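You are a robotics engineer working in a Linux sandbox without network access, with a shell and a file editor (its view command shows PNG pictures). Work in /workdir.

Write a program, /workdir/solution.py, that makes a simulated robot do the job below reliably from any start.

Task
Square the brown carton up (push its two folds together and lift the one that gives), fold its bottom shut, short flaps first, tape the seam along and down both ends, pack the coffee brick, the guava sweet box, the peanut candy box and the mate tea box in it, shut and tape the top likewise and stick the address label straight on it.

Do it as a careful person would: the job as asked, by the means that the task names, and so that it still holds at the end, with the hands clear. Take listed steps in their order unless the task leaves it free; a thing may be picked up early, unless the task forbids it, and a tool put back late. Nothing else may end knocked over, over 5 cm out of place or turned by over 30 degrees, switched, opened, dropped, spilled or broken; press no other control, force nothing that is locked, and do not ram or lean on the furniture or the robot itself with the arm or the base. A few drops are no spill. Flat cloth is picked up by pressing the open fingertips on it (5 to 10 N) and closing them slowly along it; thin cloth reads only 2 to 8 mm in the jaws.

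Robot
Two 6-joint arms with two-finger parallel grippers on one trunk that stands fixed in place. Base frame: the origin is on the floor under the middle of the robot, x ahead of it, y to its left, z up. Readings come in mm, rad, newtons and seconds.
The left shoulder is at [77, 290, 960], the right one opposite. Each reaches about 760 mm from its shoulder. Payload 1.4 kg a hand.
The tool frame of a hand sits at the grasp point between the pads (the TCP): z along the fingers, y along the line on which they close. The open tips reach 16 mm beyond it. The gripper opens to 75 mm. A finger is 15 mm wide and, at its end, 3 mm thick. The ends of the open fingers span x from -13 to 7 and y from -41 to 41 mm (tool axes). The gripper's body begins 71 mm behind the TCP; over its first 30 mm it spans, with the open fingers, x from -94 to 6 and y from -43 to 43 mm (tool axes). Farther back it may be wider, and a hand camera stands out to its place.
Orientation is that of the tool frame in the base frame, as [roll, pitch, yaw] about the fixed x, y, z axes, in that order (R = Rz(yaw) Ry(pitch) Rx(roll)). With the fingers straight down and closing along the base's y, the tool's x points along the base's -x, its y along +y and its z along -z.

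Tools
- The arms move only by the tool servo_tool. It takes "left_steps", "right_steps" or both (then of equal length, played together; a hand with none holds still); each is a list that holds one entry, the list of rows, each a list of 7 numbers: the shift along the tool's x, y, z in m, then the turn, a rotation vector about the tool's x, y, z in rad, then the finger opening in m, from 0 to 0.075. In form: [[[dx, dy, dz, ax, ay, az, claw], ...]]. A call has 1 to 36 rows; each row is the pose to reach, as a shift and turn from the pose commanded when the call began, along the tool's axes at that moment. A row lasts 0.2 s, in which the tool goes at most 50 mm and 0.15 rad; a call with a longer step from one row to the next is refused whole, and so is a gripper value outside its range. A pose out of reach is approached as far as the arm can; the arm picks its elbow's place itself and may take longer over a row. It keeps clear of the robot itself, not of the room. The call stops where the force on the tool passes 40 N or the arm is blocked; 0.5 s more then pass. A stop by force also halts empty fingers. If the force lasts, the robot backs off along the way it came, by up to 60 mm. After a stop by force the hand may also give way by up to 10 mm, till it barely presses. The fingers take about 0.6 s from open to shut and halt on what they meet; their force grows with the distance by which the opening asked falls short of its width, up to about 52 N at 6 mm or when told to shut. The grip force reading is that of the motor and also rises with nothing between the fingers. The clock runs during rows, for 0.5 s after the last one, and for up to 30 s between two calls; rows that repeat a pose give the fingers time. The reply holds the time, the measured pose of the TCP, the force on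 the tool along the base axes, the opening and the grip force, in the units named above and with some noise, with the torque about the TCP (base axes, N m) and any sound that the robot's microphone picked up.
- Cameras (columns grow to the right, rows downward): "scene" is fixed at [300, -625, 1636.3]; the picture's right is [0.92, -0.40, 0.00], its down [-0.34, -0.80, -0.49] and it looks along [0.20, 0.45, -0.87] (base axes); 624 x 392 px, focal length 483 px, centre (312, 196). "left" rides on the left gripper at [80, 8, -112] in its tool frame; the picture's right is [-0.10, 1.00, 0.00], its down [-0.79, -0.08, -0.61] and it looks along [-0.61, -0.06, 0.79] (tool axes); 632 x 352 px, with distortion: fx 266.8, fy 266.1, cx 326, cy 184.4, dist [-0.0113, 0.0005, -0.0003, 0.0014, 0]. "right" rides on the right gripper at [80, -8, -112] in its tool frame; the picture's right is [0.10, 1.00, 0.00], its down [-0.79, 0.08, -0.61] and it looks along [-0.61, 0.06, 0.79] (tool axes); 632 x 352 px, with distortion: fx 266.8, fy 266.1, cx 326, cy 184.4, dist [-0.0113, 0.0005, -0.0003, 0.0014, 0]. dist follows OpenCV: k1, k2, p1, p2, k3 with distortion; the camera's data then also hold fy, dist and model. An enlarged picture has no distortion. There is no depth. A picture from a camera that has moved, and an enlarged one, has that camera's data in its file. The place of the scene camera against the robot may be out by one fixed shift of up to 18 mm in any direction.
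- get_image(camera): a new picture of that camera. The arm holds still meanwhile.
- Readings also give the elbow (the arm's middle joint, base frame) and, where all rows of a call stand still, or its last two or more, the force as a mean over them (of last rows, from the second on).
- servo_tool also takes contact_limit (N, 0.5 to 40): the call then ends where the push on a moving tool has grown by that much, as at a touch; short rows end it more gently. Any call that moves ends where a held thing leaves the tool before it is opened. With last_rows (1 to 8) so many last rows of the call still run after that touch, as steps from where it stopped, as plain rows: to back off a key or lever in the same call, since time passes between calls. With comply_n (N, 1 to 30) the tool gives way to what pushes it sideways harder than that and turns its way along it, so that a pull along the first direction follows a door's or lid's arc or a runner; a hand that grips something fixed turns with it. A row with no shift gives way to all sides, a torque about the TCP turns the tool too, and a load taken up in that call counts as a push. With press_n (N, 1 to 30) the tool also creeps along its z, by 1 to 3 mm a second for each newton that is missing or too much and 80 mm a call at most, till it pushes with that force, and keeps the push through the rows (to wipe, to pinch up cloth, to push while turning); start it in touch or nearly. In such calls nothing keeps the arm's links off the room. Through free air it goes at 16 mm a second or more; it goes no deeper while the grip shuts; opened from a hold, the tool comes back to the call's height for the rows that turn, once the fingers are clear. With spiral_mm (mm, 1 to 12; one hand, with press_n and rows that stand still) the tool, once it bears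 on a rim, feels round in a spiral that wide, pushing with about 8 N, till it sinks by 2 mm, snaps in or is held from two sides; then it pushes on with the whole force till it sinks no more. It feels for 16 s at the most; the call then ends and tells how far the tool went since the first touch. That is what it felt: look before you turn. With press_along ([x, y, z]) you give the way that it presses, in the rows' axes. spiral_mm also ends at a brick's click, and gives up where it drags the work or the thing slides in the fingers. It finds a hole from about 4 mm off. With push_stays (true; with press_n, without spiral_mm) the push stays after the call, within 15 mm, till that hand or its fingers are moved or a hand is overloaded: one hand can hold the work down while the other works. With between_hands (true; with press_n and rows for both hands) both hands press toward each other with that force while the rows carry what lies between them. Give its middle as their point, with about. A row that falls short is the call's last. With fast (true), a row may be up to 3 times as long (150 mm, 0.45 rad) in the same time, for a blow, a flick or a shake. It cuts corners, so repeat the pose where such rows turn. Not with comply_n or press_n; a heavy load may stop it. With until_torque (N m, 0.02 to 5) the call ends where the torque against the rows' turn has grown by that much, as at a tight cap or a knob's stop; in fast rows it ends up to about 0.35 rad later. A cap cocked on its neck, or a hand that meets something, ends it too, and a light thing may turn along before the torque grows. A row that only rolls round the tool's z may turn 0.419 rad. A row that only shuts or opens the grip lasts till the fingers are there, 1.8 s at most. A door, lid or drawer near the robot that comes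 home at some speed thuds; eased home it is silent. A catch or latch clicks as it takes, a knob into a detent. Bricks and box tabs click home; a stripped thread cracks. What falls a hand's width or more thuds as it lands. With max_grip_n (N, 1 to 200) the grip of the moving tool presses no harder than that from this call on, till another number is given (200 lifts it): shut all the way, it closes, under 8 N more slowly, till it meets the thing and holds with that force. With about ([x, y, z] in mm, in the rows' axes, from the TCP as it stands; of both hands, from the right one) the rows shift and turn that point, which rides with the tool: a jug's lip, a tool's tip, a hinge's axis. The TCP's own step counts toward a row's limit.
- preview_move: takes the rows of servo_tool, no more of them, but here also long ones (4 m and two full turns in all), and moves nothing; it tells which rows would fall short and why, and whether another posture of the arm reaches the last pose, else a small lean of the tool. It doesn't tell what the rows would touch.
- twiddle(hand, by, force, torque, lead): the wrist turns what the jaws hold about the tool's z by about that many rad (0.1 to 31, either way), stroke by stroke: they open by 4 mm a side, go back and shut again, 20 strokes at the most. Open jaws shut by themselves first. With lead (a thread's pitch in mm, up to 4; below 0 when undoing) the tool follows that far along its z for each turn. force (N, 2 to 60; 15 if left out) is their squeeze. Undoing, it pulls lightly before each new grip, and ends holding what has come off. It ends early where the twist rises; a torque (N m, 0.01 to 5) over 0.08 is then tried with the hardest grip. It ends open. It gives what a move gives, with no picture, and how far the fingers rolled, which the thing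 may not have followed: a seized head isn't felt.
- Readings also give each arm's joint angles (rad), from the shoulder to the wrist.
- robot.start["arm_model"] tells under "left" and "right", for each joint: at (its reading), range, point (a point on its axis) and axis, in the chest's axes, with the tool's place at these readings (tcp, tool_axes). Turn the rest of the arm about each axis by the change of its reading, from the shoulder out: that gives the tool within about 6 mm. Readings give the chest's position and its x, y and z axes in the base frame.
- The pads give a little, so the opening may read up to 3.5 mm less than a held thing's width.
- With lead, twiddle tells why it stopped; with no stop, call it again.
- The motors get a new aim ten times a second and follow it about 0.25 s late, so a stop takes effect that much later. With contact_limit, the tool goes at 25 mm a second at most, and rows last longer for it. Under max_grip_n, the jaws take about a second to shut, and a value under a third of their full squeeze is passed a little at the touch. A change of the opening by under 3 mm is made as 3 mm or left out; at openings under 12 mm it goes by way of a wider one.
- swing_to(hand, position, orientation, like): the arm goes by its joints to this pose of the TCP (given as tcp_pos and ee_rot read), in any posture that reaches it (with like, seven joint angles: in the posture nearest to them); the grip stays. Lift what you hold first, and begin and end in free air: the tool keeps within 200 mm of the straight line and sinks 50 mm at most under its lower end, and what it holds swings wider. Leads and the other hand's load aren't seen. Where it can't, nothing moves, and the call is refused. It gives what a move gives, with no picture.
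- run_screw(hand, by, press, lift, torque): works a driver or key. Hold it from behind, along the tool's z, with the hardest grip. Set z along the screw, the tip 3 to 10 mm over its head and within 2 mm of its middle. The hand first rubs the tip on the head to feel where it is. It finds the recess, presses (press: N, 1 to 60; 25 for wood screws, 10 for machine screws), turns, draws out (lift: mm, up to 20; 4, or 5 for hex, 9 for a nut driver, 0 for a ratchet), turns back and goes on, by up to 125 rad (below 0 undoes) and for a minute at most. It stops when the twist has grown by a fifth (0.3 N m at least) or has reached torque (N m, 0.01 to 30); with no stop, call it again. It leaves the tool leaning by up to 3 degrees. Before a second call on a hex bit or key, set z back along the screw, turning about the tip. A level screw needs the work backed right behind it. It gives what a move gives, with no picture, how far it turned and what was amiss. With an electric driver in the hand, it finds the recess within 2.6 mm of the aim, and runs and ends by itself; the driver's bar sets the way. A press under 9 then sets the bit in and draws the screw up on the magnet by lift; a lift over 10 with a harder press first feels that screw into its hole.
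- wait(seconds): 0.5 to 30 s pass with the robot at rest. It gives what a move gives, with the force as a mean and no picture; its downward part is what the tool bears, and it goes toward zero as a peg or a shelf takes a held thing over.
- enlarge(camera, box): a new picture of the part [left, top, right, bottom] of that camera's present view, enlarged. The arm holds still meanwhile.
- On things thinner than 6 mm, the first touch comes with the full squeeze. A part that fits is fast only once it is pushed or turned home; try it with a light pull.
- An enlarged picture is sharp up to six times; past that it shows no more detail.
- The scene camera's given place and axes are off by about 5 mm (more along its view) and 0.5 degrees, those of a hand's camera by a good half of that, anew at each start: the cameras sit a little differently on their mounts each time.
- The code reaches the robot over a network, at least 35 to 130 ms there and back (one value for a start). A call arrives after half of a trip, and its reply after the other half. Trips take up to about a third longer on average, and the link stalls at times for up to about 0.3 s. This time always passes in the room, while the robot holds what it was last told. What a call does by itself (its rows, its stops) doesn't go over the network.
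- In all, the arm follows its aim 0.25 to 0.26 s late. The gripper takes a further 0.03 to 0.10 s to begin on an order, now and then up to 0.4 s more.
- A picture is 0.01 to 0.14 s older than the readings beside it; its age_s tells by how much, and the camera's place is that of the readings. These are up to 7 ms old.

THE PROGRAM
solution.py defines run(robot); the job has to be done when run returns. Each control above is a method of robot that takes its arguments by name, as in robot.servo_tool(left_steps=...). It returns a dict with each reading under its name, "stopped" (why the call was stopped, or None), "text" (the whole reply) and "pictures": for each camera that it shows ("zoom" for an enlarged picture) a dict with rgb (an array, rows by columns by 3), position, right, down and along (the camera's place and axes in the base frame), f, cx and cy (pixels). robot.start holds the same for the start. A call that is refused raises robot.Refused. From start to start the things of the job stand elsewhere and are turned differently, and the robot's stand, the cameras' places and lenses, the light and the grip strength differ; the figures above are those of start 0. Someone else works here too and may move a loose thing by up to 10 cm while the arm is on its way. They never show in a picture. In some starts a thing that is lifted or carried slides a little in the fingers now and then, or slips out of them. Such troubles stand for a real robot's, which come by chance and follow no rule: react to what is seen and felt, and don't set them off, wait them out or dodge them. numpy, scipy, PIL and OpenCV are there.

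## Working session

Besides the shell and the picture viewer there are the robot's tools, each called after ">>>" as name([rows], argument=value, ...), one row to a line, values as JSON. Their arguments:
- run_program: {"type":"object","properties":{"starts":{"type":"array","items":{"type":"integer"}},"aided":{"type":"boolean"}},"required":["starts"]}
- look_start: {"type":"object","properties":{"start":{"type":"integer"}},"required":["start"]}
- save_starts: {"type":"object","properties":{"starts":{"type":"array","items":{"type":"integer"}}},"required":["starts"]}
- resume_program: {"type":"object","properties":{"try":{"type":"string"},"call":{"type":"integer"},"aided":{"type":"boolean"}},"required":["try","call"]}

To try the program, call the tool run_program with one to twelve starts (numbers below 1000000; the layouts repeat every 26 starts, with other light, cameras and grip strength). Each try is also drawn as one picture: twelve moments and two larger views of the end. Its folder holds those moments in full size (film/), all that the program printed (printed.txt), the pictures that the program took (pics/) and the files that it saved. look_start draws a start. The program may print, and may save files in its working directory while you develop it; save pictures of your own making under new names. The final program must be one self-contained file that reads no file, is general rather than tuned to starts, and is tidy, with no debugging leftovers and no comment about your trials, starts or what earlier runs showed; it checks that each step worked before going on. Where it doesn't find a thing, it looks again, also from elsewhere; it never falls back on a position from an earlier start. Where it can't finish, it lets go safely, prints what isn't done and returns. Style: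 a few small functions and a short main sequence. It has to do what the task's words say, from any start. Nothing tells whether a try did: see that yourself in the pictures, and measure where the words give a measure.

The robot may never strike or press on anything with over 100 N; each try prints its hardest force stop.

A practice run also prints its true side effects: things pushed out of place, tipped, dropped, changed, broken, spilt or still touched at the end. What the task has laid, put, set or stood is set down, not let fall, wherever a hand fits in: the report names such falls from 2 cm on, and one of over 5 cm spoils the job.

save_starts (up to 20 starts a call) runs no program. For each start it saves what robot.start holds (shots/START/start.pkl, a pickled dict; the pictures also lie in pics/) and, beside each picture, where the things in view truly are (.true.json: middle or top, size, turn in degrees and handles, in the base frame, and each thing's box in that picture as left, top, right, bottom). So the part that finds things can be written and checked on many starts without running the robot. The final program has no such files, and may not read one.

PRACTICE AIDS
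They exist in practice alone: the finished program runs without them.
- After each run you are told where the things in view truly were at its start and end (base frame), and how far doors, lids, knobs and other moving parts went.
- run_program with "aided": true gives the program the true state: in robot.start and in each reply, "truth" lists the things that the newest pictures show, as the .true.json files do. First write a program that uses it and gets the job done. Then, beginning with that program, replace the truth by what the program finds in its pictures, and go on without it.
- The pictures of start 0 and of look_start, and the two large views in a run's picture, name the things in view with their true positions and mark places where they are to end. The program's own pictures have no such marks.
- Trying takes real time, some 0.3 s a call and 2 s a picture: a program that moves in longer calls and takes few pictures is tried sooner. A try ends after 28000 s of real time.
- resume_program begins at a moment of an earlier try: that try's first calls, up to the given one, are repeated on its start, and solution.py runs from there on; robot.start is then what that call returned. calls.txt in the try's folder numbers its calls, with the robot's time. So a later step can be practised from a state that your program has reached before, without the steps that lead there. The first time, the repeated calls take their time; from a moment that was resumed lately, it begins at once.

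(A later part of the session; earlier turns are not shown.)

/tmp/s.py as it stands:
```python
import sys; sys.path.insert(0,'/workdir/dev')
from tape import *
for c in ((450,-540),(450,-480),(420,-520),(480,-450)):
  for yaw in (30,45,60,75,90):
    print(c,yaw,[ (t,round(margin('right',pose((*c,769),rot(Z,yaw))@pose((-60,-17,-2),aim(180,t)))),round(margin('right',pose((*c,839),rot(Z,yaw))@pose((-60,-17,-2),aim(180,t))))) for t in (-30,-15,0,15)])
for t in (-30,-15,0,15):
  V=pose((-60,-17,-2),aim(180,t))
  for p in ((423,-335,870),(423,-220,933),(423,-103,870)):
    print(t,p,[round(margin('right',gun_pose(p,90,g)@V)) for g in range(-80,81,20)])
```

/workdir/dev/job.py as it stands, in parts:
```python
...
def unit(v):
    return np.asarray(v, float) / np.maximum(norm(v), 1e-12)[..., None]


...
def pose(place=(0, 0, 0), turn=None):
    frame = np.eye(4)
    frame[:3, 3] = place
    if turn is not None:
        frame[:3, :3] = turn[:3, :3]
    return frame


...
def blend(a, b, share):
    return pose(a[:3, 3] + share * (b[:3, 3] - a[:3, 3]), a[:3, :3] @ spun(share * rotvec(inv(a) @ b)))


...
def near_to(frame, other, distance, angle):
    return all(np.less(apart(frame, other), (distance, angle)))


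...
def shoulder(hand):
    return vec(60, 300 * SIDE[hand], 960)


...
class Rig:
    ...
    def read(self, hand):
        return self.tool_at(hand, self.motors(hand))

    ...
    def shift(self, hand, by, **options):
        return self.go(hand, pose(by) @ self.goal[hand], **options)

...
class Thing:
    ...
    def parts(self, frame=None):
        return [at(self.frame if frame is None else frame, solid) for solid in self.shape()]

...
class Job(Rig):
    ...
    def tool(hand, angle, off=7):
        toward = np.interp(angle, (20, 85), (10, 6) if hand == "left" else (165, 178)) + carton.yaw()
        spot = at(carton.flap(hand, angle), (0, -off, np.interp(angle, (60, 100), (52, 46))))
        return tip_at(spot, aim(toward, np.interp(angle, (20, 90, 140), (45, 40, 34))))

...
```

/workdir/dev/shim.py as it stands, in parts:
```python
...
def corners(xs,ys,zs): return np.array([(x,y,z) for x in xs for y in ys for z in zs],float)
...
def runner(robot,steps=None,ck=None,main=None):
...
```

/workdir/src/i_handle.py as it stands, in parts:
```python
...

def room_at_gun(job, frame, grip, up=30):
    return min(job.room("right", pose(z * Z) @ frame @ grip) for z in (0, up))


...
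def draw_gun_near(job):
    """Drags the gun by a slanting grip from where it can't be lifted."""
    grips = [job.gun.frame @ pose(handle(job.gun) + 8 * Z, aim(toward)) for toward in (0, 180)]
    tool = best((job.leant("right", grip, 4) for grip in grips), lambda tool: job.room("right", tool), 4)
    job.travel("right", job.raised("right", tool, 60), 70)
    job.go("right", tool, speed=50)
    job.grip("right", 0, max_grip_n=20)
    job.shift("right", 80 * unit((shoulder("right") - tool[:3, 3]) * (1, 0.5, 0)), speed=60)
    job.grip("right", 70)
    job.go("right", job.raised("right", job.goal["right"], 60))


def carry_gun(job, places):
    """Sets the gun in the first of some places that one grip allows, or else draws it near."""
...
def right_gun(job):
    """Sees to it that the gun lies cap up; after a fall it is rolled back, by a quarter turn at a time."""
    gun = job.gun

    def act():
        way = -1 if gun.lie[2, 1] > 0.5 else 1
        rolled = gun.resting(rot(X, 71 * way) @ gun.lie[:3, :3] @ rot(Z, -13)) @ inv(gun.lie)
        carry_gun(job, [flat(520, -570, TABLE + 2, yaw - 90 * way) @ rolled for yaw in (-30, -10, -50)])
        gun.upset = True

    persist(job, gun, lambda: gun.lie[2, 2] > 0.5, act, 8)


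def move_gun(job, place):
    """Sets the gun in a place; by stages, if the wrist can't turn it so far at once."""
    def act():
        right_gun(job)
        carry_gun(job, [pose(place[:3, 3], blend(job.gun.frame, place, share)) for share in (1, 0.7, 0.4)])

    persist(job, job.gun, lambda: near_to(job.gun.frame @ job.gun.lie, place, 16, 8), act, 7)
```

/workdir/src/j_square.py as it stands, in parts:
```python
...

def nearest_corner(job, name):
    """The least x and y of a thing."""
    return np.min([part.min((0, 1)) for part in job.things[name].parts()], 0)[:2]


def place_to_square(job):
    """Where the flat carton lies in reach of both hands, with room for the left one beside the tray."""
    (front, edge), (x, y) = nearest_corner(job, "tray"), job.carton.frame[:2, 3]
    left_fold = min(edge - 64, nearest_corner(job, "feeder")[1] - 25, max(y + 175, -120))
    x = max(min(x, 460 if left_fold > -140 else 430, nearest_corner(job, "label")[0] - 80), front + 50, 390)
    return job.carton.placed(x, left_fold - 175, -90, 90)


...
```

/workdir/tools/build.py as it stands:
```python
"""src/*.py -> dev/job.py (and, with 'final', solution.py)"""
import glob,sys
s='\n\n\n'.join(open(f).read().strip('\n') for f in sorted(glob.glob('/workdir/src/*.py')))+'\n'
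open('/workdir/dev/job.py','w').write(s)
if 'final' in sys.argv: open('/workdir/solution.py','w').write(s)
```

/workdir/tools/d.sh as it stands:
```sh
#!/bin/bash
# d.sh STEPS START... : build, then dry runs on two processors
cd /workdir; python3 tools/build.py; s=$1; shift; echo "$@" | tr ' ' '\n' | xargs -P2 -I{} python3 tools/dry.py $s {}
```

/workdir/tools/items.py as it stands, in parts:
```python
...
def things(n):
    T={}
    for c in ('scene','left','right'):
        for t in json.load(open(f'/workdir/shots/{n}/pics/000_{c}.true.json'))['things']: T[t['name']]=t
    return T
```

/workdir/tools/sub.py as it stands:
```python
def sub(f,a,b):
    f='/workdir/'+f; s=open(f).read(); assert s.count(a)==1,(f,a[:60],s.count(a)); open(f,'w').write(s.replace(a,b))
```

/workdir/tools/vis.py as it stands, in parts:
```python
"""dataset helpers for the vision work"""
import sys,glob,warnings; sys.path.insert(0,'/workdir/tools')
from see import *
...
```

```bash
cd /workdir && cut -c1-170 runs/098_start41/log.txt | grep -v "^   *[~^F]"
```

```text
[304 t=785] L22  NOT SEEN tape (525,-568,740) y69 t0 q7
[307 t=789] L23  NOT SEEN tape (524,-569,740) y69 t0 q6
[310 t=794] L24  NOT SEEN tape (523,-570,740) y69 t0 q3
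[316 t=811] L25  tape LIE(0,0,-1) (516,-569,740) y89 t0 e(-2,2,0) q41
   TRUE [517.0, -572.0, 767.0] 89.0 176
[325 t=836] L26 right_gun tape LIE(0,0,-1) (448,-540,740) y90 t0 e(-2,3,0) q34
[328 t=849] L27 right_gun tape LIE(0,0,-1) (441,-545,740) y88 t0 e(-3,0,0) q36
[331 t=859] L28 take_gun>take:1198 tape LIE(0,0,-1) (438,-546,740) y88 t0 e(-3,0,0) q35
[348 t=891] L29 right_gun tape LIE(0,-1,0) (517,-543,740) y-127 t0 e(2,10,0) y-10 q27
[351 t=897] L30 right_gun tape LIE(0,-1,0) (516,-545,740) y-127 t0 e(-6,-4,0) q30
[361 t=920] L31 right_gun NOT SEEN tape LIE(0,-1,0) (451,-522,740) y-126 t0 q15
[364 t=931] L32 right_gun tape LIE(0,-1,0) (447,-527,740) y-126 t0 e(-4,-4,0) q31
[367 t=938] L33 right_gun tape LIE(0,-1,0) (446,-527,740) y-126 t0 e(-5,-4,0) q28
[370 t=950] L34 take_gun>take:1198 tape LIE(0,-1,0) (442,-530,740) y-125 t0 e(-8,-8,0) q22
[386 t=979] L35 right_gun tape (522,-594,740) y-155 t0 e(-7,-6,0) q36
[389 t=991] L36 right_gun tape (520,-595,740) y-155 t0 e(-9,-7,0) q38
   TRUE [529.0, -588.0, 769.0] -155.0 0
[399 t=1017] L37 move_gun tape (451,-569,740) y-154 t0 e(-6,-4,0) q34
[402 t=1026] L38 move_gun tape (449,-570,740) y-155 t0 e(-8,-5,0) q36
[406 t=1036] L39 take_gun>take:1198 tape (450,-570,740) y-155 t0 e(-7,-5,0) q39
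[419 t=1060] L40 move_gun tape (495,-523,740) y-91 t0 e(-4,-7,0) q38
[423 t=1066] L41 take_gun>take:1198 tape (495,-523,740) y-91 t0 e(-4,-7,0) q32
[437 t=1090] L42 move_gun tape (491,-526,740) y4 t0 e(-3,-2,0) q36
   TRUE [494.0, -524.0, 769.0] 4.0 0
real 429 s, sim 1090 s, 437 calls
```

```bash
cd /workdir && cat > /tmp/e.py <<'EOF'
import sys; sys.path.insert(0,'/workdir/tools')
from sub import sub
sub('src/i_handle.py','''        carry_gun(job, [pose(place[:3, 3], blend(job.gun.frame, place, share)) for share in (1, 0.7, 0.4)])''','''        stages = [blend(job.gun.frame, place, share) for share in (1, 0.7, 0.4, 0.2)]
        carry_gun(job, [pose(place[:3, 3], stage) for stage in stages] + stages)''')
sub('src/i_handle.py','near_to(job.gun.frame @ job.gun.lie, place, 16, 8), act, 7)','near_to(job.gun.frame @ job.gun.lie, place, 16, 8), act, 12)')
sub('src/i_handle.py','for yaw in (-30, -10, -50)])','for yaw in (-30, -10, -50, 10, -70)])')
sub('src/i_handle.py','gun.lie[2, 2] > 0.5, act, 8)','gun.lie[2, 2] > 0.5, act, 12)')
sub('src/i_handle.py','''    job.shift("right", 80 * unit((shoulder("right") - tool[:3, 3]) * (1, 0.5, 0)), speed=60)''','''    pull = 80 * unit((shoulder("right") - tool[:3, 3]) * (1, 0.5, 0))
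    pull[0] = max(pull[0], nearest_corner(job, "tray")[0] + 60 - job.gun.frame[0, 3])  # well on the table
    job.shift("right", pull, speed=60)''')
s=open('/workdir/src/j_square.py').read()
a=s.index('def nearest_corner'); b=s.index('def place_to_square'); f=s[a:b]
open('/workdir/src/j_square.py','w').write(s[:a]+s[b:])
sub('src/i_handle.py','def room_at_gun',f.replace('np.min([part.min((0, 1)) for part in job.things[name].parts()], 0)[:2]','job.things[name].corners().min(0)[:2]')+'def room_at_gun')
EOF
python3 /tmp/e.py; python3 tools/build.py; cat > solution.py <<'EOF'
import sys; sys.path.insert(0,'/workdir/dev')
from shim import *
OPT.update(truth=False,gun=False)
def run(robot): runner(robot, range(0,10))
EOF
cp solution.py dev/runner.py; tools/d.sh 0-9 17 22
```

```text
== 22 fold_long_flap:1566 L 2 j4 | stick_label:1939 L feeder 3 | dab:1932 hands 2 | pics 103 | real 66 s, sim 896 s, 377 calls
== 17 fold_long_flap:1566 L 2 j4 | stick_label:1939 L feeder 4 | dab:1932 hands 2 | pics 101 | real 68 s, sim 928 s, 396 calls
```

>>> run_program(starts=[43,44,45,46,47,50,51,36], aided=true)

```text
start 43: the program ran to its end; ended at 1276 s after 585 calls; force stops 0; side effects: none; picture: runs/099_start43/film.png
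truly, at the start (base frame, mm): brown carton middle [487.0, -77.0, 742.0], turned -91.0 degrees; coffee brick middle [372.0, 210.0, 764.0], turned -85.0 degrees; brown carton inside top [442.0, -76.0, 818.0], turned -91.0 degrees; guava sweet box middle [378.0, 110.0, 761.0], turned -90.0 degrees; peanut candy box middle [458.0, 215.0, 763.0], turned -88.0 degrees; mate tea box middle [464.0, 115.0, 764.0], turned -84.0 degrees; address label middle [576.0, 105.0, 815.0], turned -91.0 degrees; brown carton left bottom flap middle [403.0, -50.0, 748.0], turned to 0.0 degrees (shut 90.0, open 0.0); brown carton front bottom flap middle [398.0, -75.0, 742.0], turned to 0.0 degrees (shut 90.0, open 0.0); brown carton back bottom flap middle [395.0, -225.0, 751.0], turned to 0.0 degrees (shut 90.0, open 0.0); brown carton left wall middle [487.0, -51.0, 748.0], turned to 2.0 degrees (shut 90.0, open 0.0); brown carton back wall middle [484.0, -226.0, 751.0], turned to 178.0 degrees (shut 90.0, open 0.0); brown carton left top flap middle [572.0, -53.0, 748.0], turned to 0.0 degrees (shut 90.0, open 0.0); brown carton front top flap middle [576.0, -79.0, 742.0], turned to 0.0 degrees (shut 90.0, open 0.0); pantry tray middle [418.0, 162.0, 746.0], turned -87.0 degrees; brown carton back top flap middle [573.0, -228.0, 751.0], turned to 0.0 degrees (shut 90.0, open 0.0)
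truly, at the end (base frame, mm): brown carton middle [483.0, -160.0, 792.0], turned -47.0 degrees; address label middle [398.0, -242.0, 845.0], turned -139.0 degrees; red tape gun middle [480.0, -446.0, 769.0], turned -2.0 degrees; brown carton back wall middle [370.0, -264.0, 792.0], turned to 90.2 degrees (shut 90.0, open 0.0); brown carton right top flap middle [470.0, -259.0, 839.0], turned to 89.9 degrees (shut 90.0, open 0.0); brown carton back top flap middle [398.0, -238.0, 843.0], turned to 90.3 degrees (shut 90.0, open 0.0); brown carton right wall middle [495.0, -287.0, 792.0], turned to 89.8 degrees (shut 90.0, open 0.0); brown carton front top flap middle [455.0, -186.0, 843.0], turned to 90.2 degrees (shut 90.0, open 0.0); brown carton left top flap middle [384.0, -165.0, 839.0], turned to 89.9 degrees (shut 90.0, open 0.0); pantry tray middle [418.0, 162.0, 746.0], turned -87.0 degrees
truly, parts that move: brown carton left bottom flap turns from 90 (shut) to 0 (open) degrees: 0 at the start, 0 to 124 on the way, 89.7 at the end; brown carton front bottom flap turns from 90 (shut) to 0 (open) degrees: 0 at the start, -2.3 to 90.3 on the way, 90 at the end; brown carton back bottom flap turns from 90 (shut) to 0 (open) degrees: 0 at the start, -11.3 to 90.3 on the way, 90 at the end; brown carton left wall turns from 90 (shut) to 0 (open) degrees: 2 at the start, 2 to 135 on the way, 89.8 at the end; brown carton back wall turns from 90 (shut) to 0 (open) degrees: 178 at the start, 45 to 178 on the way, 90.2 at the end; brown carton left top flap turns from 90 (shut) to 0 (open) degrees: 0 at the start, -0.4 to 112.1 on the way, 89.9 at the end; brown carton front top flap turns from 90 (shut) to 0 (open) degrees: 0 at the start, -12.5 to 90.3 on the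 way, 90.2 at the end; brown carton back top flap turns from 90 (shut) to 0 (open) degrees: 0 at the start, -1.3 to 90.3 on the way, 90.3 at the end

start 44: the program ran to its end; ended at 1433 s after 645 calls; force stops 0; side effects: none; picture: runs/099_start44/film.png
truly, at the start (base frame, mm): brown carton middle [411.0, -346.0, 742.0], turned 20.0 degrees; coffee brick middle [377.0, -12.0, 764.0], turned 9.0 degrees; brown carton inside top [427.0, -388.0, 818.0], turned 20.0 degrees; guava sweet box middle [476.0, 0.0, 761.0], turned 4.0 degrees; peanut candy box middle [366.0, 74.0, 763.0], turned 6.0 degrees; mate tea box middle [466.0, 86.0, 764.0], turned 10.0 degrees; address label middle [572.0, 0.0, 815.0], turned -90.0 degrees; brown carton left top flap middle [358.0, -275.0, 748.0], turned to 0.0 degrees (shut 90.0, open 0.0); brown carton front top flap middle [381.0, -263.0, 742.0], turned to 0.0 degrees (shut 90.0, open 0.0); brown carton left wall middle [388.0, -355.0, 748.0], turned to 2.0 degrees (shut 90.0, open 0.0); brown carton left bottom flap middle [417.0, -435.0, 748.0], turned to 0.0 degrees (shut 90.0, open 0.0); brown carton back top flap middle [521.0, -211.0, 751.0], turned to 0.0 degrees (shut 90.0, open 0.0); brown carton front bottom flap middle [442.0, -430.0, 742.0], turned to 0.0 degrees (shut 90.0, open 0.0); brown carton back wall middle [552.0, -294.0, 751.0], turned to 178.0 degrees (shut 90.0, open 0.0); brown carton right top flap middle [546.0, -206.0, 744.0], turned to -0.0 degrees (shut 90.0, open 0.0); brown carton back bottom flap middle [583.0, -378.0, 751.0], turned to 0.0 degrees (shut 90.0, open 0.0)
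truly, at the end (base frame, mm): brown carton middle [511.0, -186.0, 792.0], turned -54.0 degrees; address label middle [403.0, -237.0, 845.0], turned -138.0 degrees; red tape gun middle [455.0, -556.0, 769.0], turned -4.0 degrees; brown carton back wall middle [387.0, -277.0, 792.0], turned to 90.5 degrees (shut 90.0, open 0.0); brown carton back top flap middle [418.0, -255.0, 843.0], turned to 90.2 degrees (shut 90.0, open 0.0); brown carton right top flap middle [486.0, -284.0, 839.0], turned to 89.9 degrees (shut 90.0, open 0.0); brown carton right wall middle [508.0, -314.0, 792.0], turned to 89.5 degrees (shut 90.0, open 0.0); brown carton front top flap middle [480.0, -209.0, 843.0], turned to 90.2 degrees (shut 90.0, open 0.0); brown carton left top flap middle [412.0, -180.0, 839.0], turned to 89.9 degrees (shut 90.0, open 0.0)
truly, parts that move: brown carton left top flap turns from 90 (shut) to 0 (open) degrees: 0 at the start, -0.6 to 111.4 on the way, 89.9 at the end; brown carton front top flap turns from 90 (shut) to 0 (open) degrees: 0 at the start, -11.7 to 90.3 on the way, 90.2 at the end; brown carton left wall turns from 90 (shut) to 0 (open) degrees: 2 at the start, 2 to 135 on the way, 89.5 at the end; brown carton left bottom flap turns from 90 (shut) to 0 (open) degrees: 0 at the start, 0 to 123.4 on the way, 89.7 at the end; brown carton back top flap turns from 90 (shut) to 0 (open) degrees: 0 at the start, -2 to 90.3 on the way, 90.2 at the end; brown carton front bottom flap turns from 90 (shut) to 0 (open) degrees: 0 at the start, -1.5 to 90.3 on the way, 90 at the end; brown carton back wall turns from 90 (shut) to 0 (open) degrees: 178 at the start, 45 to 178 on the way, 90.5 at the end; brown carton right top flap turns from 90 (shut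) to 0 (open) degrees: -0 at the start, -0 to 117.2 on the way, 89.9 at the end
Once more, as the fingers didn't get hold of the label.

start 45: the program ran to its end; ended at 1344 s after 601 calls; force stops 0; side effects: none; picture: runs/099_start45/film.png
truly, at the start (base frame, mm): brown carton middle [415.0, -149.0, 742.0], turned -76.0 degrees; coffee brick middle [449.0, 49.0, 764.0], turned 91.0 degrees; brown carton inside top [372.0, -160.0, 818.0], turned -76.0 degrees; guava sweet box middle [451.0, 149.0, 761.0], turned 86.0 degrees; peanut candy box middle [363.0, 51.0, 763.0], turned 88.0 degrees; mate tea box middle [365.0, 151.0, 764.0], turned 92.0 degrees; address label middle [574.0, 87.0, 815.0], turned -86.0 degrees; brown carton left bottom flap middle [327.0, -145.0, 748.0], turned to 0.0 degrees (shut 90.0, open 0.0); brown carton front bottom flap middle [329.0, -171.0, 742.0], turned to 0.0 degrees (shut 90.0, open 0.0); brown carton left wall middle [409.0, -124.0, 748.0], turned to 2.0 degrees (shut 90.0, open 0.0); pantry tray middle [407.0, 100.0, 746.0], turned 89.0 degrees; brown carton back bottom flap middle [366.0, -316.0, 751.0], turned to 0.0 degrees (shut 90.0, open 0.0); brown carton back wall middle [452.0, -294.0, 751.0], turned to 178.0 degrees (shut 90.0, open 0.0); brown carton left top flap middle [491.0, -103.0, 748.0], turned to 0.0 degrees (shut 90.0, open 0.0); brown carton front top flap middle [501.0, -127.0, 742.0], turned to 0.0 degrees (shut 90.0, open 0.0); brown carton back top flap middle [538.0, -272.0, 751.0], turned to 0.0 degrees (shut 90.0, open 0.0)
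truly, at the end (base frame, mm): brown carton middle [484.0, -164.0, 792.0], turned -48.0 degrees; address label middle [400.0, -245.0, 845.0], turned -138.0 degrees; red tape gun middle [490.0, -543.0, 769.0], turned -7.0 degrees; brown carton back wall middle [370.0, -268.0, 792.0], turned to 90.2 degrees (shut 90.0, open 0.0); brown carton right top flap middle [470.0, -263.0, 839.0], turned to 89.9 degrees (shut 90.0, open 0.0); brown carton back top flap middle [398.0, -242.0, 843.0], turned to 90.2 degrees (shut 90.0, open 0.0); brown carton right wall middle [495.0, -291.0, 792.0], turned to 89.8 degrees (shut 90.0, open 0.0); brown carton front top flap middle [455.0, -190.0, 843.0], turned to 90.2 degrees (shut 90.0, open 0.0); brown carton left top flap middle [384.0, -169.0, 839.0], turned to 89.9 degrees (shut 90.0, open 0.0)
truly, parts that move: brown carton left bottom flap turns from 90 (shut) to 0 (open) degrees: 0 at the start, 0 to 127.1 on the way, 89.7 at the end; brown carton front bottom flap turns from 90 (shut) to 0 (open) degrees: 0 at the start, -1.5 to 90.3 on the way, 90 at the end; brown carton left wall turns from 90 (shut) to 0 (open) degrees: 2 at the start, 2 to 135 on the way, 89.8 at the end; brown carton back bottom flap turns from 90 (shut) to 0 (open) degrees: 0 at the start, -12 to 90.3 on the way, 90 at the end; brown carton back wall turns from 90 (shut) to 0 (open) degrees: 178 at the start, 45 to 178 on the way, 90.2 at the end; brown carton left top flap turns from 90 (shut) to 0 (open) degrees: 0 at the start, -3.8 to 112.9 on the way, 89.9 at the end; brown carton front top flap turns from 90 (shut) to 0 (open) degrees: 0 at the start, -11.8 to 90.3 on the way, 90.2 at the end; brown carton back top flap turns from 90 (shut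) to 0 (open) degrees: 0 at the start, -1.5 to 90.3 on the way, 90.2 at the end

start 46: the program ran to its end; ended at 1226 s after 546 calls; force stops 0; side effects: none; picture: runs/099_start46/film.png
truly, at the start (base frame, mm): brown carton middle [459.0, -157.0, 742.0], turned -88.0 degrees; coffee brick middle [355.0, 13.0, 764.0], turned 12.0 degrees; brown carton inside top [415.0, -159.0, 818.0], turned -88.0 degrees; guava sweet box middle [454.0, 30.0, 761.0], turned 7.0 degrees; peanut candy box middle [341.0, 98.0, 763.0], turned 9.0 degrees; mate tea box middle [439.0, 115.0, 764.0], turned 13.0 degrees; address label middle [574.0, 86.0, 815.0], turned -79.0 degrees; brown carton left bottom flap middle [374.0, -135.0, 748.0], turned to 0.0 degrees (shut 90.0, open 0.0); brown carton front bottom flap middle [370.0, -160.0, 742.0], turned to 0.0 degrees (shut 90.0, open 0.0); brown carton back bottom flap middle [375.0, -310.0, 751.0], turned to 0.0 degrees (shut 90.0, open 0.0); brown carton left wall middle [458.0, -132.0, 748.0], turned to 2.0 degrees (shut 90.0, open 0.0); brown carton right bottom flap middle [380.0, -335.0, 744.0], turned to -0.0 degrees (shut 90.0, open 0.0); brown carton back wall middle [464.0, -307.0, 751.0], turned to 178.0 degrees (shut 90.0, open 0.0); brown carton right wall middle [465.0, -332.0, 744.0], turned to 2.0 degrees (shut 90.0, open 0.0); brown carton left top flap middle [543.0, -129.0, 748.0], turned to 0.0 degrees (shut 90.0, open 0.0); pantry tray middle [397.0, 64.0, 746.0], turned 10.0 degrees
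truly, at the end (base frame, mm): brown carton middle [477.0, -153.0, 792.0], turned -48.0 degrees; address label middle [393.0, -233.0, 845.0], turned -139.0 degrees; red tape gun middle [503.0, -539.0, 769.0], turned 12.0 degrees; brown carton right wall middle [488.0, -281.0, 792.0], turned to 89.7 degrees (shut 90.0, open 0.0); brown carton back wall middle [363.0, -257.0, 792.0], turned to 90.3 degrees (shut 90.0, open 0.0); brown carton right top flap middle [463.0, -252.0, 839.0], turned to 89.9 degrees (shut 90.0, open 0.0); brown carton back top flap middle [392.0, -231.0, 843.0], turned to 90.2 degrees (shut 90.0, open 0.0); brown carton back bottom flap middle [392.0, -231.0, 742.0], turned to 90.0 degrees (shut 90.0, open 0.0)
truly, parts that move: brown carton left bottom flap turns from 90 (shut) to 0 (open) degrees: 0 at the start, 0 to 125.7 on the way, 89.7 at the end; brown carton front bottom flap turns from 90 (shut) to 0 (open) degrees: 0 at the start, -1.5 to 90.3 on the way, 90 at the end; brown carton back bottom flap turns from 90 (shut) to 0 (open) degrees: 0 at the start, -12.1 to 90.3 on the way, 90 at the end; brown carton left wall turns from 90 (shut) to 0 (open) degrees: 2 at the start, 2 to 135 on the way, 89.7 at the end; brown carton right bottom flap turns from 90 (shut) to 0 (open) degrees: -0 at the start, -0.6 to 130.2 on the way, 89.7 at the end; brown carton back wall turns from 90 (shut) to 0 (open) degrees: 178 at the start, 45 to 178 on the way, 90.3 at the end; brown carton right wall turns from 90 (shut) to 0 (open) degrees: 2 at the start, 2 to 135 on the way, 89.7 at the end; brown carton left top flap turns from 90 (shut) to 0 (open) degrees: 0 at the start, -0.7 to 112.1 on the way, 89.9 at the end

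start 47: the program ran to its end; ended at 1362 s after 633 calls; force stops 0; side effects: none; picture: runs/099_start47/film.png
truly, at the start (base frame, mm): brown carton middle [464.0, -249.0, 742.0], turned -74.0 degrees; coffee brick middle [372.0, 159.0, 764.0], turned -90.0 degrees; brown carton inside top [422.0, -261.0, 818.0], turned -74.0 degrees; guava sweet box middle [368.0, 59.0, 761.0], turned -95.0 degrees; peanut candy box middle [458.0, 155.0, 763.0], turned -93.0 degrees; mate tea box middle [454.0, 55.0, 764.0], turned -89.0 degrees; address label middle [574.0, 8.0, 815.0], turned -73.0 degrees; brown carton left bottom flap middle [376.0, -248.0, 748.0], turned to 0.0 degrees (shut 90.0, open 0.0); brown carton front bottom flap middle [379.0, -273.0, 742.0], turned to 0.0 degrees (shut 90.0, open 0.0); brown carton left wall middle [458.0, -225.0, 748.0], turned to 2.0 degrees (shut 90.0, open 0.0); brown carton back bottom flap middle [420.0, -418.0, 751.0], turned to 0.0 degrees (shut 90.0, open 0.0); brown carton left top flap middle [539.0, -202.0, 748.0], turned to 0.0 degrees (shut 90.0, open 0.0); brown carton front top flap middle [550.0, -225.0, 742.0], turned to 0.0 degrees (shut 90.0, open 0.0); brown carton back wall middle [505.0, -393.0, 751.0], turned to 178.0 degrees (shut 90.0, open 0.0); brown carton back top flap middle [591.0, -369.0, 751.0], turned to 0.0 degrees (shut 90.0, open 0.0); pantry tray middle [413.0, 107.0, 746.0], turned -92.0 degrees
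truly, at the end (base frame, mm): brown carton middle [549.0, -204.0, 792.0], turned -65.0 degrees; address label middle [397.0, -246.0, 845.0], turned -139.0 degrees; red tape gun middle [466.0, -600.0, 769.0], turned 3.0 degrees; brown carton right wall middle [523.0, -329.0, 792.0], turned to 89.5 degrees (shut 90.0, open 0.0); brown carton right top flap middle [507.0, -294.0, 839.0], turned to 89.9 degrees (shut 90.0, open 0.0); brown carton back wall middle [411.0, -270.0, 792.0], turned to 90.5 degrees (shut 90.0, open 0.0); brown carton back top flap middle [445.0, -253.0, 843.0], turned to 90.2 degrees (shut 90.0, open 0.0)
truly, parts that move: brown carton left bottom flap turns from 90 (shut) to 0 (open) degrees: 0 at the start, 0 to 124.9 on the way, 89.7 at the end; brown carton front bottom flap turns from 90 (shut) to 0 (open) degrees: 0 at the start, -2.1 to 90.3 on the way, 90 at the end; brown carton left wall turns from 90 (shut) to 0 (open) degrees: 2 at the start, 2 to 135 on the way, 89.5 at the end; brown carton back bottom flap turns from 90 (shut) to 0 (open) degrees: 0 at the start, -12 to 90.3 on the way, 90 at the end; brown carton left top flap turns from 90 (shut) to 0 (open) degrees: 0 at the start, -1.2 to 110.2 on the way, 89.9 at the end; brown carton front top flap turns from 90 (shut) to 0 (open) degrees: 0 at the start, -12.7 to 90.3 on the way, 90.2 at the end; brown carton back wall turns from 90 (shut) to 0 (open) degrees: 178 at the start, 45 to 178 on the way, 90.5 at the end; brown carton back top flap turns from 90 (shut) to 0 (open) degrees: 0 at the start, -2.2 to 90.3 on the way, 90.2 at the end
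Once more, as the fingers didn't get hold of the label.
Once more, as the fingers didn't get hold of the label.

start 50: the program ran to its end; ended at 1372 s after 609 calls; force stops 0; side effects: none; picture: runs/099_start50/film.png
truly, at the start (base frame, mm): brown carton middle [494.0, -153.0, 742.0], turned -81.0 degrees; coffee brick middle [435.0, 163.0, 764.0], turned -87.0 degrees; brown carton inside top [449.0, -160.0, 818.0], turned -81.0 degrees; guava sweet box middle [437.0, 63.0, 761.0], turned -92.0 degrees; peanut candy box middle [521.0, 164.0, 763.0], turned -90.0 degrees; mate tea box middle [523.0, 64.0, 764.0], turned -86.0 degrees; address label middle [624.0, 117.0, 815.0], turned -93.0 degrees; pantry tray middle [479.0, 114.0, 746.0], turned -89.0 degrees; brown carton left bottom flap middle [406.0, -142.0, 748.0], turned to 0.0 degrees (shut 90.0, open 0.0); brown carton front bottom flap middle [406.0, -167.0, 742.0], turned to 0.0 degrees (shut 90.0, open 0.0); brown carton left wall middle [489.0, -128.0, 748.0], turned to 2.0 degrees (shut 90.0, open 0.0); brown carton back bottom flap middle [430.0, -315.0, 751.0], turned to 0.0 degrees (shut 90.0, open 0.0); brown carton right bottom flap middle [438.0, -339.0, 744.0], turned to -0.0 degrees (shut 90.0, open 0.0); brown carton back wall middle [518.0, -301.0, 751.0], turned to 178.0 degrees (shut 90.0, open 0.0); brown carton left top flap middle [573.0, -114.0, 748.0], turned to 0.0 degrees (shut 90.0, open 0.0); label feeder middle [657.0, 116.0, 777.0], turned -93.0 degrees
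truly, at the end (base frame, mm): address label middle [399.0, -244.0, 845.0], turned -138.0 degrees; red tape gun middle [553.0, -471.0, 769.0], turned -4.0 degrees; brown carton right top flap middle [467.0, -259.0, 839.0], turned to 89.9 degrees (shut 90.0, open 0.0); brown carton right wall middle [492.0, -288.0, 792.0], turned to 89.8 degrees (shut 90.0, open 0.0); brown carton back top flap middle [396.0, -237.0, 843.0], turned to 90.2 degrees (shut 90.0, open 0.0); brown carton back wall middle [367.0, -263.0, 792.0], turned to 90.2 degrees (shut 90.0, open 0.0); brown carton front top flap middle [453.0, -186.0, 843.0], turned to 90.2 degrees (shut 90.0, open 0.0); brown carton left top flap middle [382.0, -164.0, 839.0], turned to 89.9 degrees (shut 90.0, open 0.0)
truly, parts that move: brown carton left bottom flap turns from 90 (shut) to 0 (open) degrees: 0 at the start, 0 to 124.6 on the way, 89.7 at the end; brown carton front bottom flap turns from 90 (shut) to 0 (open) degrees: 0 at the start, -2 to 90.3 on the way, 90 at the end; brown carton left wall turns from 90 (shut) to 0 (open) degrees: 2 at the start, 2 to 135 on the way, 89.8 at the end; brown carton back bottom flap turns from 90 (shut) to 0 (open) degrees: 0 at the start, -11.7 to 90.3 on the way, 90 at the end; brown carton right bottom flap turns from 90 (shut) to 0 (open) degrees: -0 at the start, -0 to 130.6 on the way, 89.7 at the end; brown carton back wall turns from 90 (shut) to 0 (open) degrees: 178 at the start, 45 to 178 on the way, 90.2 at the end; brown carton left top flap turns from 90 (shut) to 0 (open) degrees: 0 at the start, -0.4 to 108.5 on the way, 89.9 at the end; brown carton right wall turns from 90 (shut) to 0 (open) degrees: 2 at the start, 2 to 135 on the way, 89.8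 at the end
Once more, as the peanut candy box is no longer where it was.

start 51: the program ran to its end; ended at 1328 s after 590 calls; force stops 1, the hardest at 42 N; side effects: coffee brick was let fall 2 cm into its place; picture: runs/099_start51/film.png
truly, at the start (base frame, mm): brown carton middle [443.0, -193.0, 742.0], turned -105.0 degrees; coffee brick middle [364.0, 108.0, 764.0], turned -83.0 degrees; brown carton inside top [400.0, -182.0, 818.0], turned -105.0 degrees; guava sweet box middle [373.0, 8.0, 761.0], turned -88.0 degrees; peanut candy box middle [450.0, 115.0, 763.0], turned -86.0 degrees; mate tea box middle [458.0, 15.0, 764.0], turned -82.0 degrees; address label middle [568.0, 34.0, 815.0], turned -109.0 degrees; pantry tray middle [411.0, 61.0, 746.0], turned -85.0 degrees; brown carton left bottom flap middle [367.0, -148.0, 748.0], turned to 0.0 degrees (shut 90.0, open 0.0); brown carton front bottom flap middle [357.0, -171.0, 742.0], turned to 0.0 degrees (shut 90.0, open 0.0); brown carton left wall middle [450.0, -169.0, 748.0], turned to 2.0 degrees (shut 90.0, open 0.0); brown carton back bottom flap middle [319.0, -316.0, 751.0], turned to 0.0 degrees (shut 90.0, open 0.0); brown carton right bottom flap middle [317.0, -341.0, 744.0], turned to -0.0 degrees (shut 90.0, open 0.0); brown carton back wall middle [405.0, -338.0, 751.0], turned to 178.0 degrees (shut 90.0, open 0.0); label feeder middle [599.0, 23.0, 777.0], turned -109.0 degrees; brown carton right wall middle [399.0, -363.0, 744.0], turned to 2.0 degrees (shut 90.0, open 0.0)
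truly, at the end (base frame, mm): brown carton middle [479.0, -166.0, 792.0], turned -49.0 degrees; address label middle [397.0, -241.0, 845.0], turned -139.0 degrees; red tape gun middle [490.0, -567.0, 769.0], turned -18.0 degrees; brown carton back wall middle [363.0, -267.0, 792.0], turned to 90.5 degrees (shut 90.0, open 0.0); brown carton right wall middle [487.0, -294.0, 792.0], turned to 89.5 degrees (shut 90.0, open 0.0); brown carton right top flap middle [462.0, -265.0, 839.0], turned to 89.9 degrees (shut 90.0, open 0.0); brown carton back top flap middle [392.0, -242.0, 843.0], turned to 90.2 degrees (shut 90.0, open 0.0)
truly, parts that move: brown carton left bottom flap turns from 90 (shut) to 0 (open) degrees: 0 at the start, 0 to 127.6 on the way, 89.7 at the end; brown carton front bottom flap turns from 90 (shut) to 0 (open) degrees: 0 at the start, -1.9 to 90.3 on the way, 90 at the end; brown carton left wall turns from 90 (shut) to 0 (open) degrees: 2 at the start, 2 to 135 on the way, 89.5 at the end; brown carton back bottom flap turns from 90 (shut) to 0 (open) degrees: 0 at the start, -12.1 to 90.3 on the way, 90 at the end; brown carton right bottom flap turns from 90 (shut) to 0 (open) degrees: -0 at the start, -0 to 131.2 on the way, 89.7 at the end; brown carton back wall turns from 90 (shut) to 0 (open) degrees: 178 at the start, 45 to 178 on the way, 90.5 at the end; brown carton right wall turns from 90 (shut) to 0 (open) degrees: 2 at the start, 2 to 135 on the way, 89.5 at the end; brown carton left top flap turns from 90 (shut) to 0 (open) degrees: 0 at the start, 0 to 113.2 on the way, 89.9 at the end
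Once more, as the peanut candy box slipped out of the fingers.

start 36: the program ran to its end; ended at 835 s after 361 calls; force stops 0; side effects: none; picture: runs/099_start36/film.png
truly, at the start (base frame, mm): brown carton middle [394.0, -170.0, 742.0], turned -98.0 degrees; coffee brick middle [339.0, 158.0, 764.0], turned -101.0 degrees; brown carton inside top [350.0, -164.0, 818.0], turned -98.0 degrees; guava sweet box middle [316.0, 60.0, 761.0], turned -106.0 degrees; peanut candy box middle [422.0, 139.0, 763.0], turned -104.0 degrees; mate tea box middle [400.0, 41.0, 764.0], turned -100.0 degrees; address label middle [526.0, 20.0, 815.0], turned -90.0 degrees; pantry tray middle [369.0, 99.0, 746.0], turned -103.0 degrees; brown carton left bottom flap middle [314.0, -134.0, 748.0], turned to 0.0 degrees (shut 90.0, open 0.0); brown carton front bottom flap middle [306.0, -158.0, 742.0], turned to 0.0 degrees (shut 90.0, open 0.0); brown carton left wall middle [398.0, -146.0, 748.0], turned to 2.0 degrees (shut 90.0, open 0.0); brown carton back bottom flap middle [285.0, -306.0, 751.0], turned to 0.0 degrees (shut 90.0, open 0.0); brown carton back wall middle [373.0, -319.0, 751.0], turned to 178.0 degrees (shut 90.0, open 0.0); brown carton right bottom flap middle [286.0, -332.0, 744.0], turned to -0.0 degrees (shut 90.0, open 0.0); brown carton left top flap middle [482.0, -158.0, 748.0], turned to 0.0 degrees (shut 90.0, open 0.0); brown carton front top flap middle [482.0, -183.0, 742.0], turned to 0.0 degrees (shut 90.0, open 0.0)
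truly, at the end (base frame, mm): brown carton middle [502.0, -211.0, 792.0], turned -87.0 degrees; coffee brick middle [466.0, -263.0, 767.0], turned -89.0 degrees; guava sweet box middle [462.0, -170.0, 764.0], turned 95.0 degrees; peanut candy box middle [301.0, -81.0, 759.0], turned -44.0 degrees; mate tea box middle [400.0, 41.0, 764.0], turned -100.0 degrees; address label middle [526.0, 20.0, 815.0], turned -90.0 degrees; brown carton left top flap middle [420.0, -114.0, 877.0], turned to 0.9 degrees (shut 90.0, open 0.0); brown carton back top flap middle [349.0, -219.0, 881.0], turned to 0.7 degrees (shut 90.0, open 0.0); brown carton left wall middle [420.0, -113.0, 792.0], turned to 89.8 degrees (shut 90.0, open 0.0); brown carton back wall middle [348.0, -219.0, 792.0], turned to 90.2 degrees (shut 90.0, open 0.0); brown carton left bottom flap middle [422.0, -151.0, 746.0], turned to 89.9 degrees (shut 90.0, open 0.0); pantry tray middle [369.0, 99.0, 746.0], turned -103.0 degrees; brown carton front top flap middle [503.0, -211.0, 881.0], turned to -2.5 degrees (shut 90.0, open 0.0); brown carton right top flap middle [430.0, -317.0, 877.0], turned to 0.0 degrees (shut 90.0, open 0.0); brown carton right wall middle [429.0, -317.0, 792.0], turned to 89.8 degrees (shut 90.0, open 0.0); label feeder middle [559.0, 19.0, 777.0], turned -90.0 degrees
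truly, parts that move: brown carton left bottom flap turns from 90 (shut) to 0 (open) degrees: 0 at the start, 0 to 123.9 on the way, 89.9 at the end; brown carton front bottom flap turns from 90 (shut) to 0 (open) degrees: 0 at the start, -1.5 to 90.3 on the way, 90.2 at the end; brown carton left wall turns from 90 (shut) to 0 (open) degrees: 2 at the start, 2 to 135 on the way, 89.8 at the end; brown carton back bottom flap turns from 90 (shut) to 0 (open) degrees: 0 at the start, -11.9 to 90.3 on the way, 90.2 at the end; brown carton back wall turns from 90 (shut) to 0 (open) degrees: 178 at the start, 45 to 178 on the way, 90.2 at the end; brown carton right bottom flap turns from 90 (shut) to 0 (open) degrees: -0 at the start, -0.2 to 130.3 on the way, 89.9 at the end; brown carton left top flap turns from 90 (shut) to 0 (open) degrees: 0 at the start, 0 to 0.9 on the way, 0.9 at the end; brown carton front top flap turns from 90 (shut) to 0 (open) degrees: 0 at the start, -12.6 to 1.4 on the way, -2.5 at the end
```

```bash
cd /workdir && python3 tools/s.py 99 | cut -c1-700
```

```text
== 099_start36 |0@67 t.tap mg drag sq sq |1@120 up ff ff ff ff ff |2@202 tape t.tap tape tape |3@259 to up |4@290 t.cof put_in p.car t.gua put_in p.car 
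  L24@335 t.pea peanut (421,139,744) y76 t0 e(-1,0,0) q22  bn 
 # 353 take_box>take:1197 right hand out of reach, approached as far as the arm can: row 5 (row 5: the arm would meet the robot's body; short by 13.0 m ; 
 # 356 take_box>take:1197 right hand out of reach, approached as far as the arm can: row 2 (row 2: the arm would meet the robot's body; short by 8.0 mm ; 
 # 359 take_box>take:1197 right hand out of reach, approached as far as the arm can: row 2 (row 2: the arm would meet the robot's body; short by 10.0 m ; 
 job.Trouble: the right arm is stopped on its way ; 
  ; 
 real 1185 s, sim 835 s, 361 calls ;
== 099_start43 |0@67 t.tap mg drag sq drag sq sq |1@134 up ff ff ff ff ff |2@215 tape t.tap tape tape |3@276 to up |4@306 t.cof bn t.cof put_in p.car t.gua put_in p.car t.pea bn t.pea 
 # 396 pack>put_in:1885 the right forearm leant on something, up to 5 N ; 
 # 397 pack>put_in:1886 the right forearm leant on something, up to 5 N ; put_in p.car t.mat bn t.mat put_in p.car |5@441 ff ff ff |6@480 tape t.tap tape tape |7@539 t.lab lb |8@568 t.tap mg |9@585 
 real 1785 s, sim 1276 s, 585 calls ;
== 099_start44 |0@67 t.tap mg drag sq drag sq drag sq drag sq sq |1@159 up ff ff re ff ff ff |2@251 t.tap mg tape t.tap tape tape |3@330 to up |4@360 t.cof put_in p.car t.gua bn t.gua put_in p.car t.pea put_in p.car t.mat bn t.mat put_in p.car |5@479 ff ff ff |6@519 tape t.tap tape tape |7@579 t.lab <fingers didn't get hold of the label.> lb 
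  L52@601 t.lab label (564,3,815) y-1 t0 e(-8,3,0) q47  lb |8@627 t.tap mg |9@645 
 real 2009 s, sim 1433 s, 645 calls ;
== 099_start45 |0@67 t.tap mg drag sq drag sq drag sq sq |1@145 up ff ff ff re ff ff |2@238 t.tap mg tape t.tap tape tape |3@314 to up |4@344 t.cof put_in p.car t.pea put_in p.car t.gua bn t.gua 
 # 414 pack>put_in:1879 the right forearm leant on something, up to 9 N ; 
 # 415 pack>put_in:1885 the right forearm leant on something, up to 9 N ; put_in p.car t.mat bn t.mat put_in p.car |5@459 ff ff ff |6@499 tape t.tap tape tape |7@556 
  L48@560 t.lab label (567,84,815) y3 t0 e(-7,-3,0) q43  lb |8@585 t.tap mg |9@601 
 real 1902 s, sim 1344 s, 601 calls ;
== 099_start46 |0@67 t.tap mg drag sq sq |1@119 up ff ff ff ff ff |2@201 t.tap mg tape t.tap tape tape |3@272 to up |4@302 t.cof put_in p.car t.gua put_in p.car t.pea put_in p.car t.mat bn t.mat put_in p.car |5@403 ff ff ff |6@443 tape t.tap tape tape |7@500 t.lab lb |8@530 t.tap mg |9@546 
 real 1776 s, sim 1226 s, 546 calls ;
== 099_start47 |0@67 t.tap mg drag sq drag sq sq |1@133 up ff ff re ff ff ff |2@225 t.tap mg tape t.tap tape tape |3@302 to up |4@333 t.cof bn t.cof put_in p.car t.gua put_in p.car t.pea bn t.pea 
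 # 424 pack>put_in:1879 the right forearm leant on something, up to 10 N ; 
 # 425 pack>put_in:1885 the right forearm leant on something, up to 12 N ; 
 # 426 pack>put_in:1886 the right forearm leant on something, up to 12 N ; put_in p.car t.mat 
 # 445 pack>put_in:1879 the right forearm leant on something, up to 4 N ; 
 # 446 pack>put_in:1885 the right forearm leant on something, up to 7 N ; 
 # 447 pack>put_in:1886 the right forearm leant on something, up to 7 N ; put_in p.car |5@452 ff ff ff |6@492 tape t.tap tape tape |7@551 t.lab <fingers didn't get hold of the label.> lb t.lab 
 # 577 stick_label>take:1205 stopped in row 1 (left hand): the force on the tool changed by as much as was asked; the commanded pose now lies on the ro ; <fingers didn't get hold of the label.> lb t.lab lb |8@616 t.tap mg |9@633 
 real 1924 s, sim 1362 s, 633 calls ;
== 099_start50 |0@67 t.tap mg drag sq sq |1@120 up ff ff ff ff ff |2@203 t.tap mg tape t.tap tape tape |3@282 to up |4@312 
  L20@316 t.cof coffee (434,162,744) y94 t0 e(-1,-1,0) q22  
  L21@332 bn coffee (399,-35,744) y-1 t0 e(-3,0,4) q21  t.cof put_in p.car t.gua put_in p.car t.pea !put_down:1215 l-12 j3 !put_down:1216 l-12 j3 !put_down:1216 l-12 j3 !put_down:1217 l-12 j3 !put_down:1219 l-10 j3 !put_down:1220 l-10 j3 
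 # 387 bring_near>put_down:1220 left hand out of reach, approached as far as the arm can: row 1 (row 1: the arm can't take that pose from this posture; ; bn 
  L30@398 t.pea peanut (454,-32,744) y-178 t0 e(-20,-2,4) q40  <peanut candy box is no longer where it was.> R.pea p.car t.pea 
 # 422 pack>put_in:1879 the right forearm leant on something, up to 5 N ; 
 # 423 pack>put_in:1885 the right forearm leant on something, up to 8 N ; 
 # 424 pack>put_in:1886 the right forearm leant on something, up to 8 N ; put_in p.car t.mat bn t.mat 
 # 460 pack>put_in:1879 the right forearm leant on something, up to 8 N ; 
 # 461 pack>put_in:1885 the right forearm leant on something, up to 10 N ; 
 # 462 pack>put_in:1886 the right forearm leant on something, up to 10 N ; put_in p.car |5@467 ff ff ff |6@507 tape t.tap tape tape |7@564 
  L48@568 t.lab label (615,118,815) y-5 t0 e(-9,1,0) q42  lb |8@593 t.tap mg |9@609 
 real 1909 s, sim 1371 s, 609 calls ;
== 099_start51 |0@67 t.tap mg drag sq 
 # 114 square_up>open_up:1414 stopped in row 18 (right hand): the force on the tool passed its limit at 42 N (the readings are from after the stop); th ; sq |1@123 up ff ff ff 
 # 185 fold_flaps>fold_long_flap:1563 the right forearm leant on something, up to 5 N ; ff 
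  L11@208 ff carton (433,-221,866) y-49 t0 n52 r89 f38 l90 c89 e(-1,0,0) n+12 q39  |2@208 t.tap mg tape t.tap tape tape |3@284 to up |4@315 t.cof put_in p.car t.gua put_in p.car t.pea bn t.pea 
 # 391 put_in><genexpr>:1085 stopped in row 5 (right hand): the held thing left the tool; the commanded pose is now the measured one ; <peanut candy box slipped out of the fingers.> R.pea R.pea p.car t.mat put_in p.car t.pea put_in p.car |5@448 ff ff ff |6@488 tape t.tap tape tape |7@545 t.lab lb |8@574 t.tap mg |9@590 
 real 1875 s, sim 1327 s, 590 calls ;
```

```bash
cd /workdir && awk '$1>=549 && $1<=616' runs/099_start47/trace.txt | cut -c1-100; grep -E "^\[(55|5[6-9]|6)[0-9]+ " runs/099_start47/log.txt | cut -c1-120
```

```text
552 t1221 <genexpr>:1085 |l (499,-13,903) e(0,-1,0) F(-1,3,1) w75 
553 t1223 take:1197 |l (503,-12,849) e(4,0,17) F(-3,4,11) w35 
556 t1224 take:1203 |l (516,-12,843) e(5,-5,16) F(-4,6,11) w36 
557 t1225 take:1204 |l (516,-11,839) e(5,-4,12) F(-2,2,18) w36 
558 t1226 take:1204 |l (516,-11,837) e(4,-4,10) F(-3,4,22) w36 
559 t1228 take:1205 |l (546,7,831) e(7,6,15) F(-1,10,22) w36 
560 t1229 withdraw:1188 |l (548,9,837) e(2,2,7) F(4,-3,9) w51 
561 t1231 withdraw:1189 |l (505,4,864) e(-9,7,-23) F(1,-2,-2) w52 
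562 t1232 withdraw:1188 |r (369,-348,935) e(0,2,0) F(0,-1,0) w75 
563 t1234 withdraw:1189 |r (356,-379,994) e(1,0,-1) F(0,2,0) w75 
564 t1238 park:1095 |r (200,-492,930) e(0,-2,0) F(1,-1,1) w75 
565 t1242 <genexpr>:1085 |l (454,-28,941) e(2,-5,1) F(0,-2,-1) w52 
566 t1248 <genexpr>:1085 |l (548,97,970) e(-1,0,-1) F(3,1,0) w75 
567 t1250 label_carton:1959 |l (547,96,902) e(-2,0,1) F(-1,0,1) w75 
570 t1258 <genexpr>:1085 |l (437,-32,890) e(-1,-3,1) F(0,1,0) w75 
571 t1260 take:1197 |l (503,-18,852) e(3,-7,20) F(-6,2,14) w35 
574 t1261 take:1203 |l (518,-15,850) e(5,-10,23) F(-8,3,15) w34 
575 t1262 take:1204 |l (519,-13,846) e(6,-7,19) F(-7,2,22) w34 
576 t1263 take:1204 |l (518,-11,838) e(5,-6,11) F(-5,-1,26) w34 
577 t1265 take:1205 |l (539,1,851) e(-1,-2,35) F(-2,1,7) w35 
579 t1267 withdraw:1188 |l (540,1,855) e(1,1,4) F(-1,2,2) w50 
580 t1268 withdraw:1189 |l (508,-9,905) e(1,0,-1) F(3,-3,-1) w51 
581 t1272 <genexpr>:1085 |l (446,-34,958) e(3,-4,2) F(0,1,-2) w51 
582 t1278 <genexpr>:1085 |l (551,99,970) e(1,1,-1) F(3,0,0) w75 
583 t1280 label_carton:1959 |l (551,98,903) e(0,0,3) F(0,0,0) w75 
586 t1288 <genexpr>:1085 |l (436,-31,887) e(0,-1,-1) F(-1,2,0) w75 
587 t1289 take:1197 |l (500,-8,832) e(0,3,0) F(-2,3,1) w36 
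590 t1290 take:1203 |l (509,-8,828) e(0,1,1) F(-3,4,2) w36 
591 t1292 take:1205 |l (538,0,817) e(1,0,1) F(-1,1,2) w36 
592 t1293 take:1206 |l (539,0,820) e(2,0,4) F(-2,1,2) w0 
593 t1296 stick_label:1939 |l (479,-17,843) e(-1,0,-2) F(2,-1,-2) w0 
594 t1297 <genexpr>:1085 |l (481,-19,916) e(1,-1,1) F(0,1,-1) w0 
595 t1300 stick_label:1941 |l (375,-219,910) e(-1,-1,-3) F(1,-2,-1) w0 
596 t1302 stick_label:1942 |l (374,-218,877) e(-2,0,-1) F(0,1,2) w0 
597 t1303 stick_label:1944 |l (374,-219,853) e(-2,-1,0) F(-3,2,3) w0 
599 t1307 stick_label:1945 |r (416,-263,907) e(-3,3,-1) F(-2,0,0) w30 
600 t1308 dab:1931 |r (418,-268,859) e(-1,-1,-1) F(-1,0,0) w30 
601 t1310 dab:1932 |r (421,-268,846) e(-1,-2,2) F(-1,0,6) w30 
602 t1311 stick_label:1948 |l (374,-220,854) e(-2,-2,1) F(-1,2,1) w16 
603 t1312 stick_label:1949 |l (356,-193,856) e(0,2,-2) F(0,-2,-2) w16 
604 t1313 stick_label:1950 |l (330,-165,882) e(0,0,-1) F(1,-1,-1) w16 
605 t1315 <genexpr>:1085 |l (287,-118,940) e(1,-1,0) F(1,-1,-1) w16 
606 t1322 park:1095 |l (200,488,931) e(0,-2,1) F(0,1,0) w74 
607 t1323 dab:1931 |r (406,-251,859) e(2,-1,-1) F(2,0,0) w30 
608 t1324 dab:1932 |r (407,-249,845) e(0,0,1) F(1,-1,8) w30 
609 t1326 dab:1931 |r (389,-232,859) e(1,-1,-1) F(2,1,0) w30 
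610 t1327 dab:1932 |r (390,-231,845) e(0,-1,1) F(1,-1,9) w30 
611 t1328 dab:1931 |r (374,-214,859) e(1,0,-1) F(2,-1,1) w30 
612 t1329 dab:1932 |r (375,-213,845) e(0,0,1) F(1,-1,8) w30 
613 t1331 stick_label:1954 |r (377,-213,913) e(1,0,-1) F(0,0,-1) w30 
614 t1336 label_carton:1959 |r (364,-328,931) e(-2,2,1) F(0,-1,0) w75 
[551 t=1212] L45 tape carton (423,-220,794) y-49 t0 n90 r87 f90 l90 c90 e(-1,0,2) q39
[555 t=1223] L46 stick_label>take:1198 label (571,11,815) y16 t0 e(-3,3,0) q45
[569 t=1250] L47 label_carton label (572,11,815) y16 t0 e(-2,3,0) q50
[573 t=1260] L48 stick_label>take:1198 label (572,12,815) y16 t0 e(-2,4,0) q45
[585 t=1280] L49 label_carton label (571,10,815) y16 t0 e(-3,2,0) q52
[589 t=1289] L50 stick_label>take:1198 label (569,9,815) y16 t0 e(-5,1,0) q46
[616 t=1336] L51 label_carton label (396,-245,848) y-50 t0 e(-1,1,3) q51
[620 t=1344] L52 take_gun>take:1198 tape (457,-595,740) y45 t0 e(3,3,0) q32
[633 t=1362] L53 put_gun_back>move_gun:1299 tape (470,-598,740) y4 t0 e(4,2,0) q36
```

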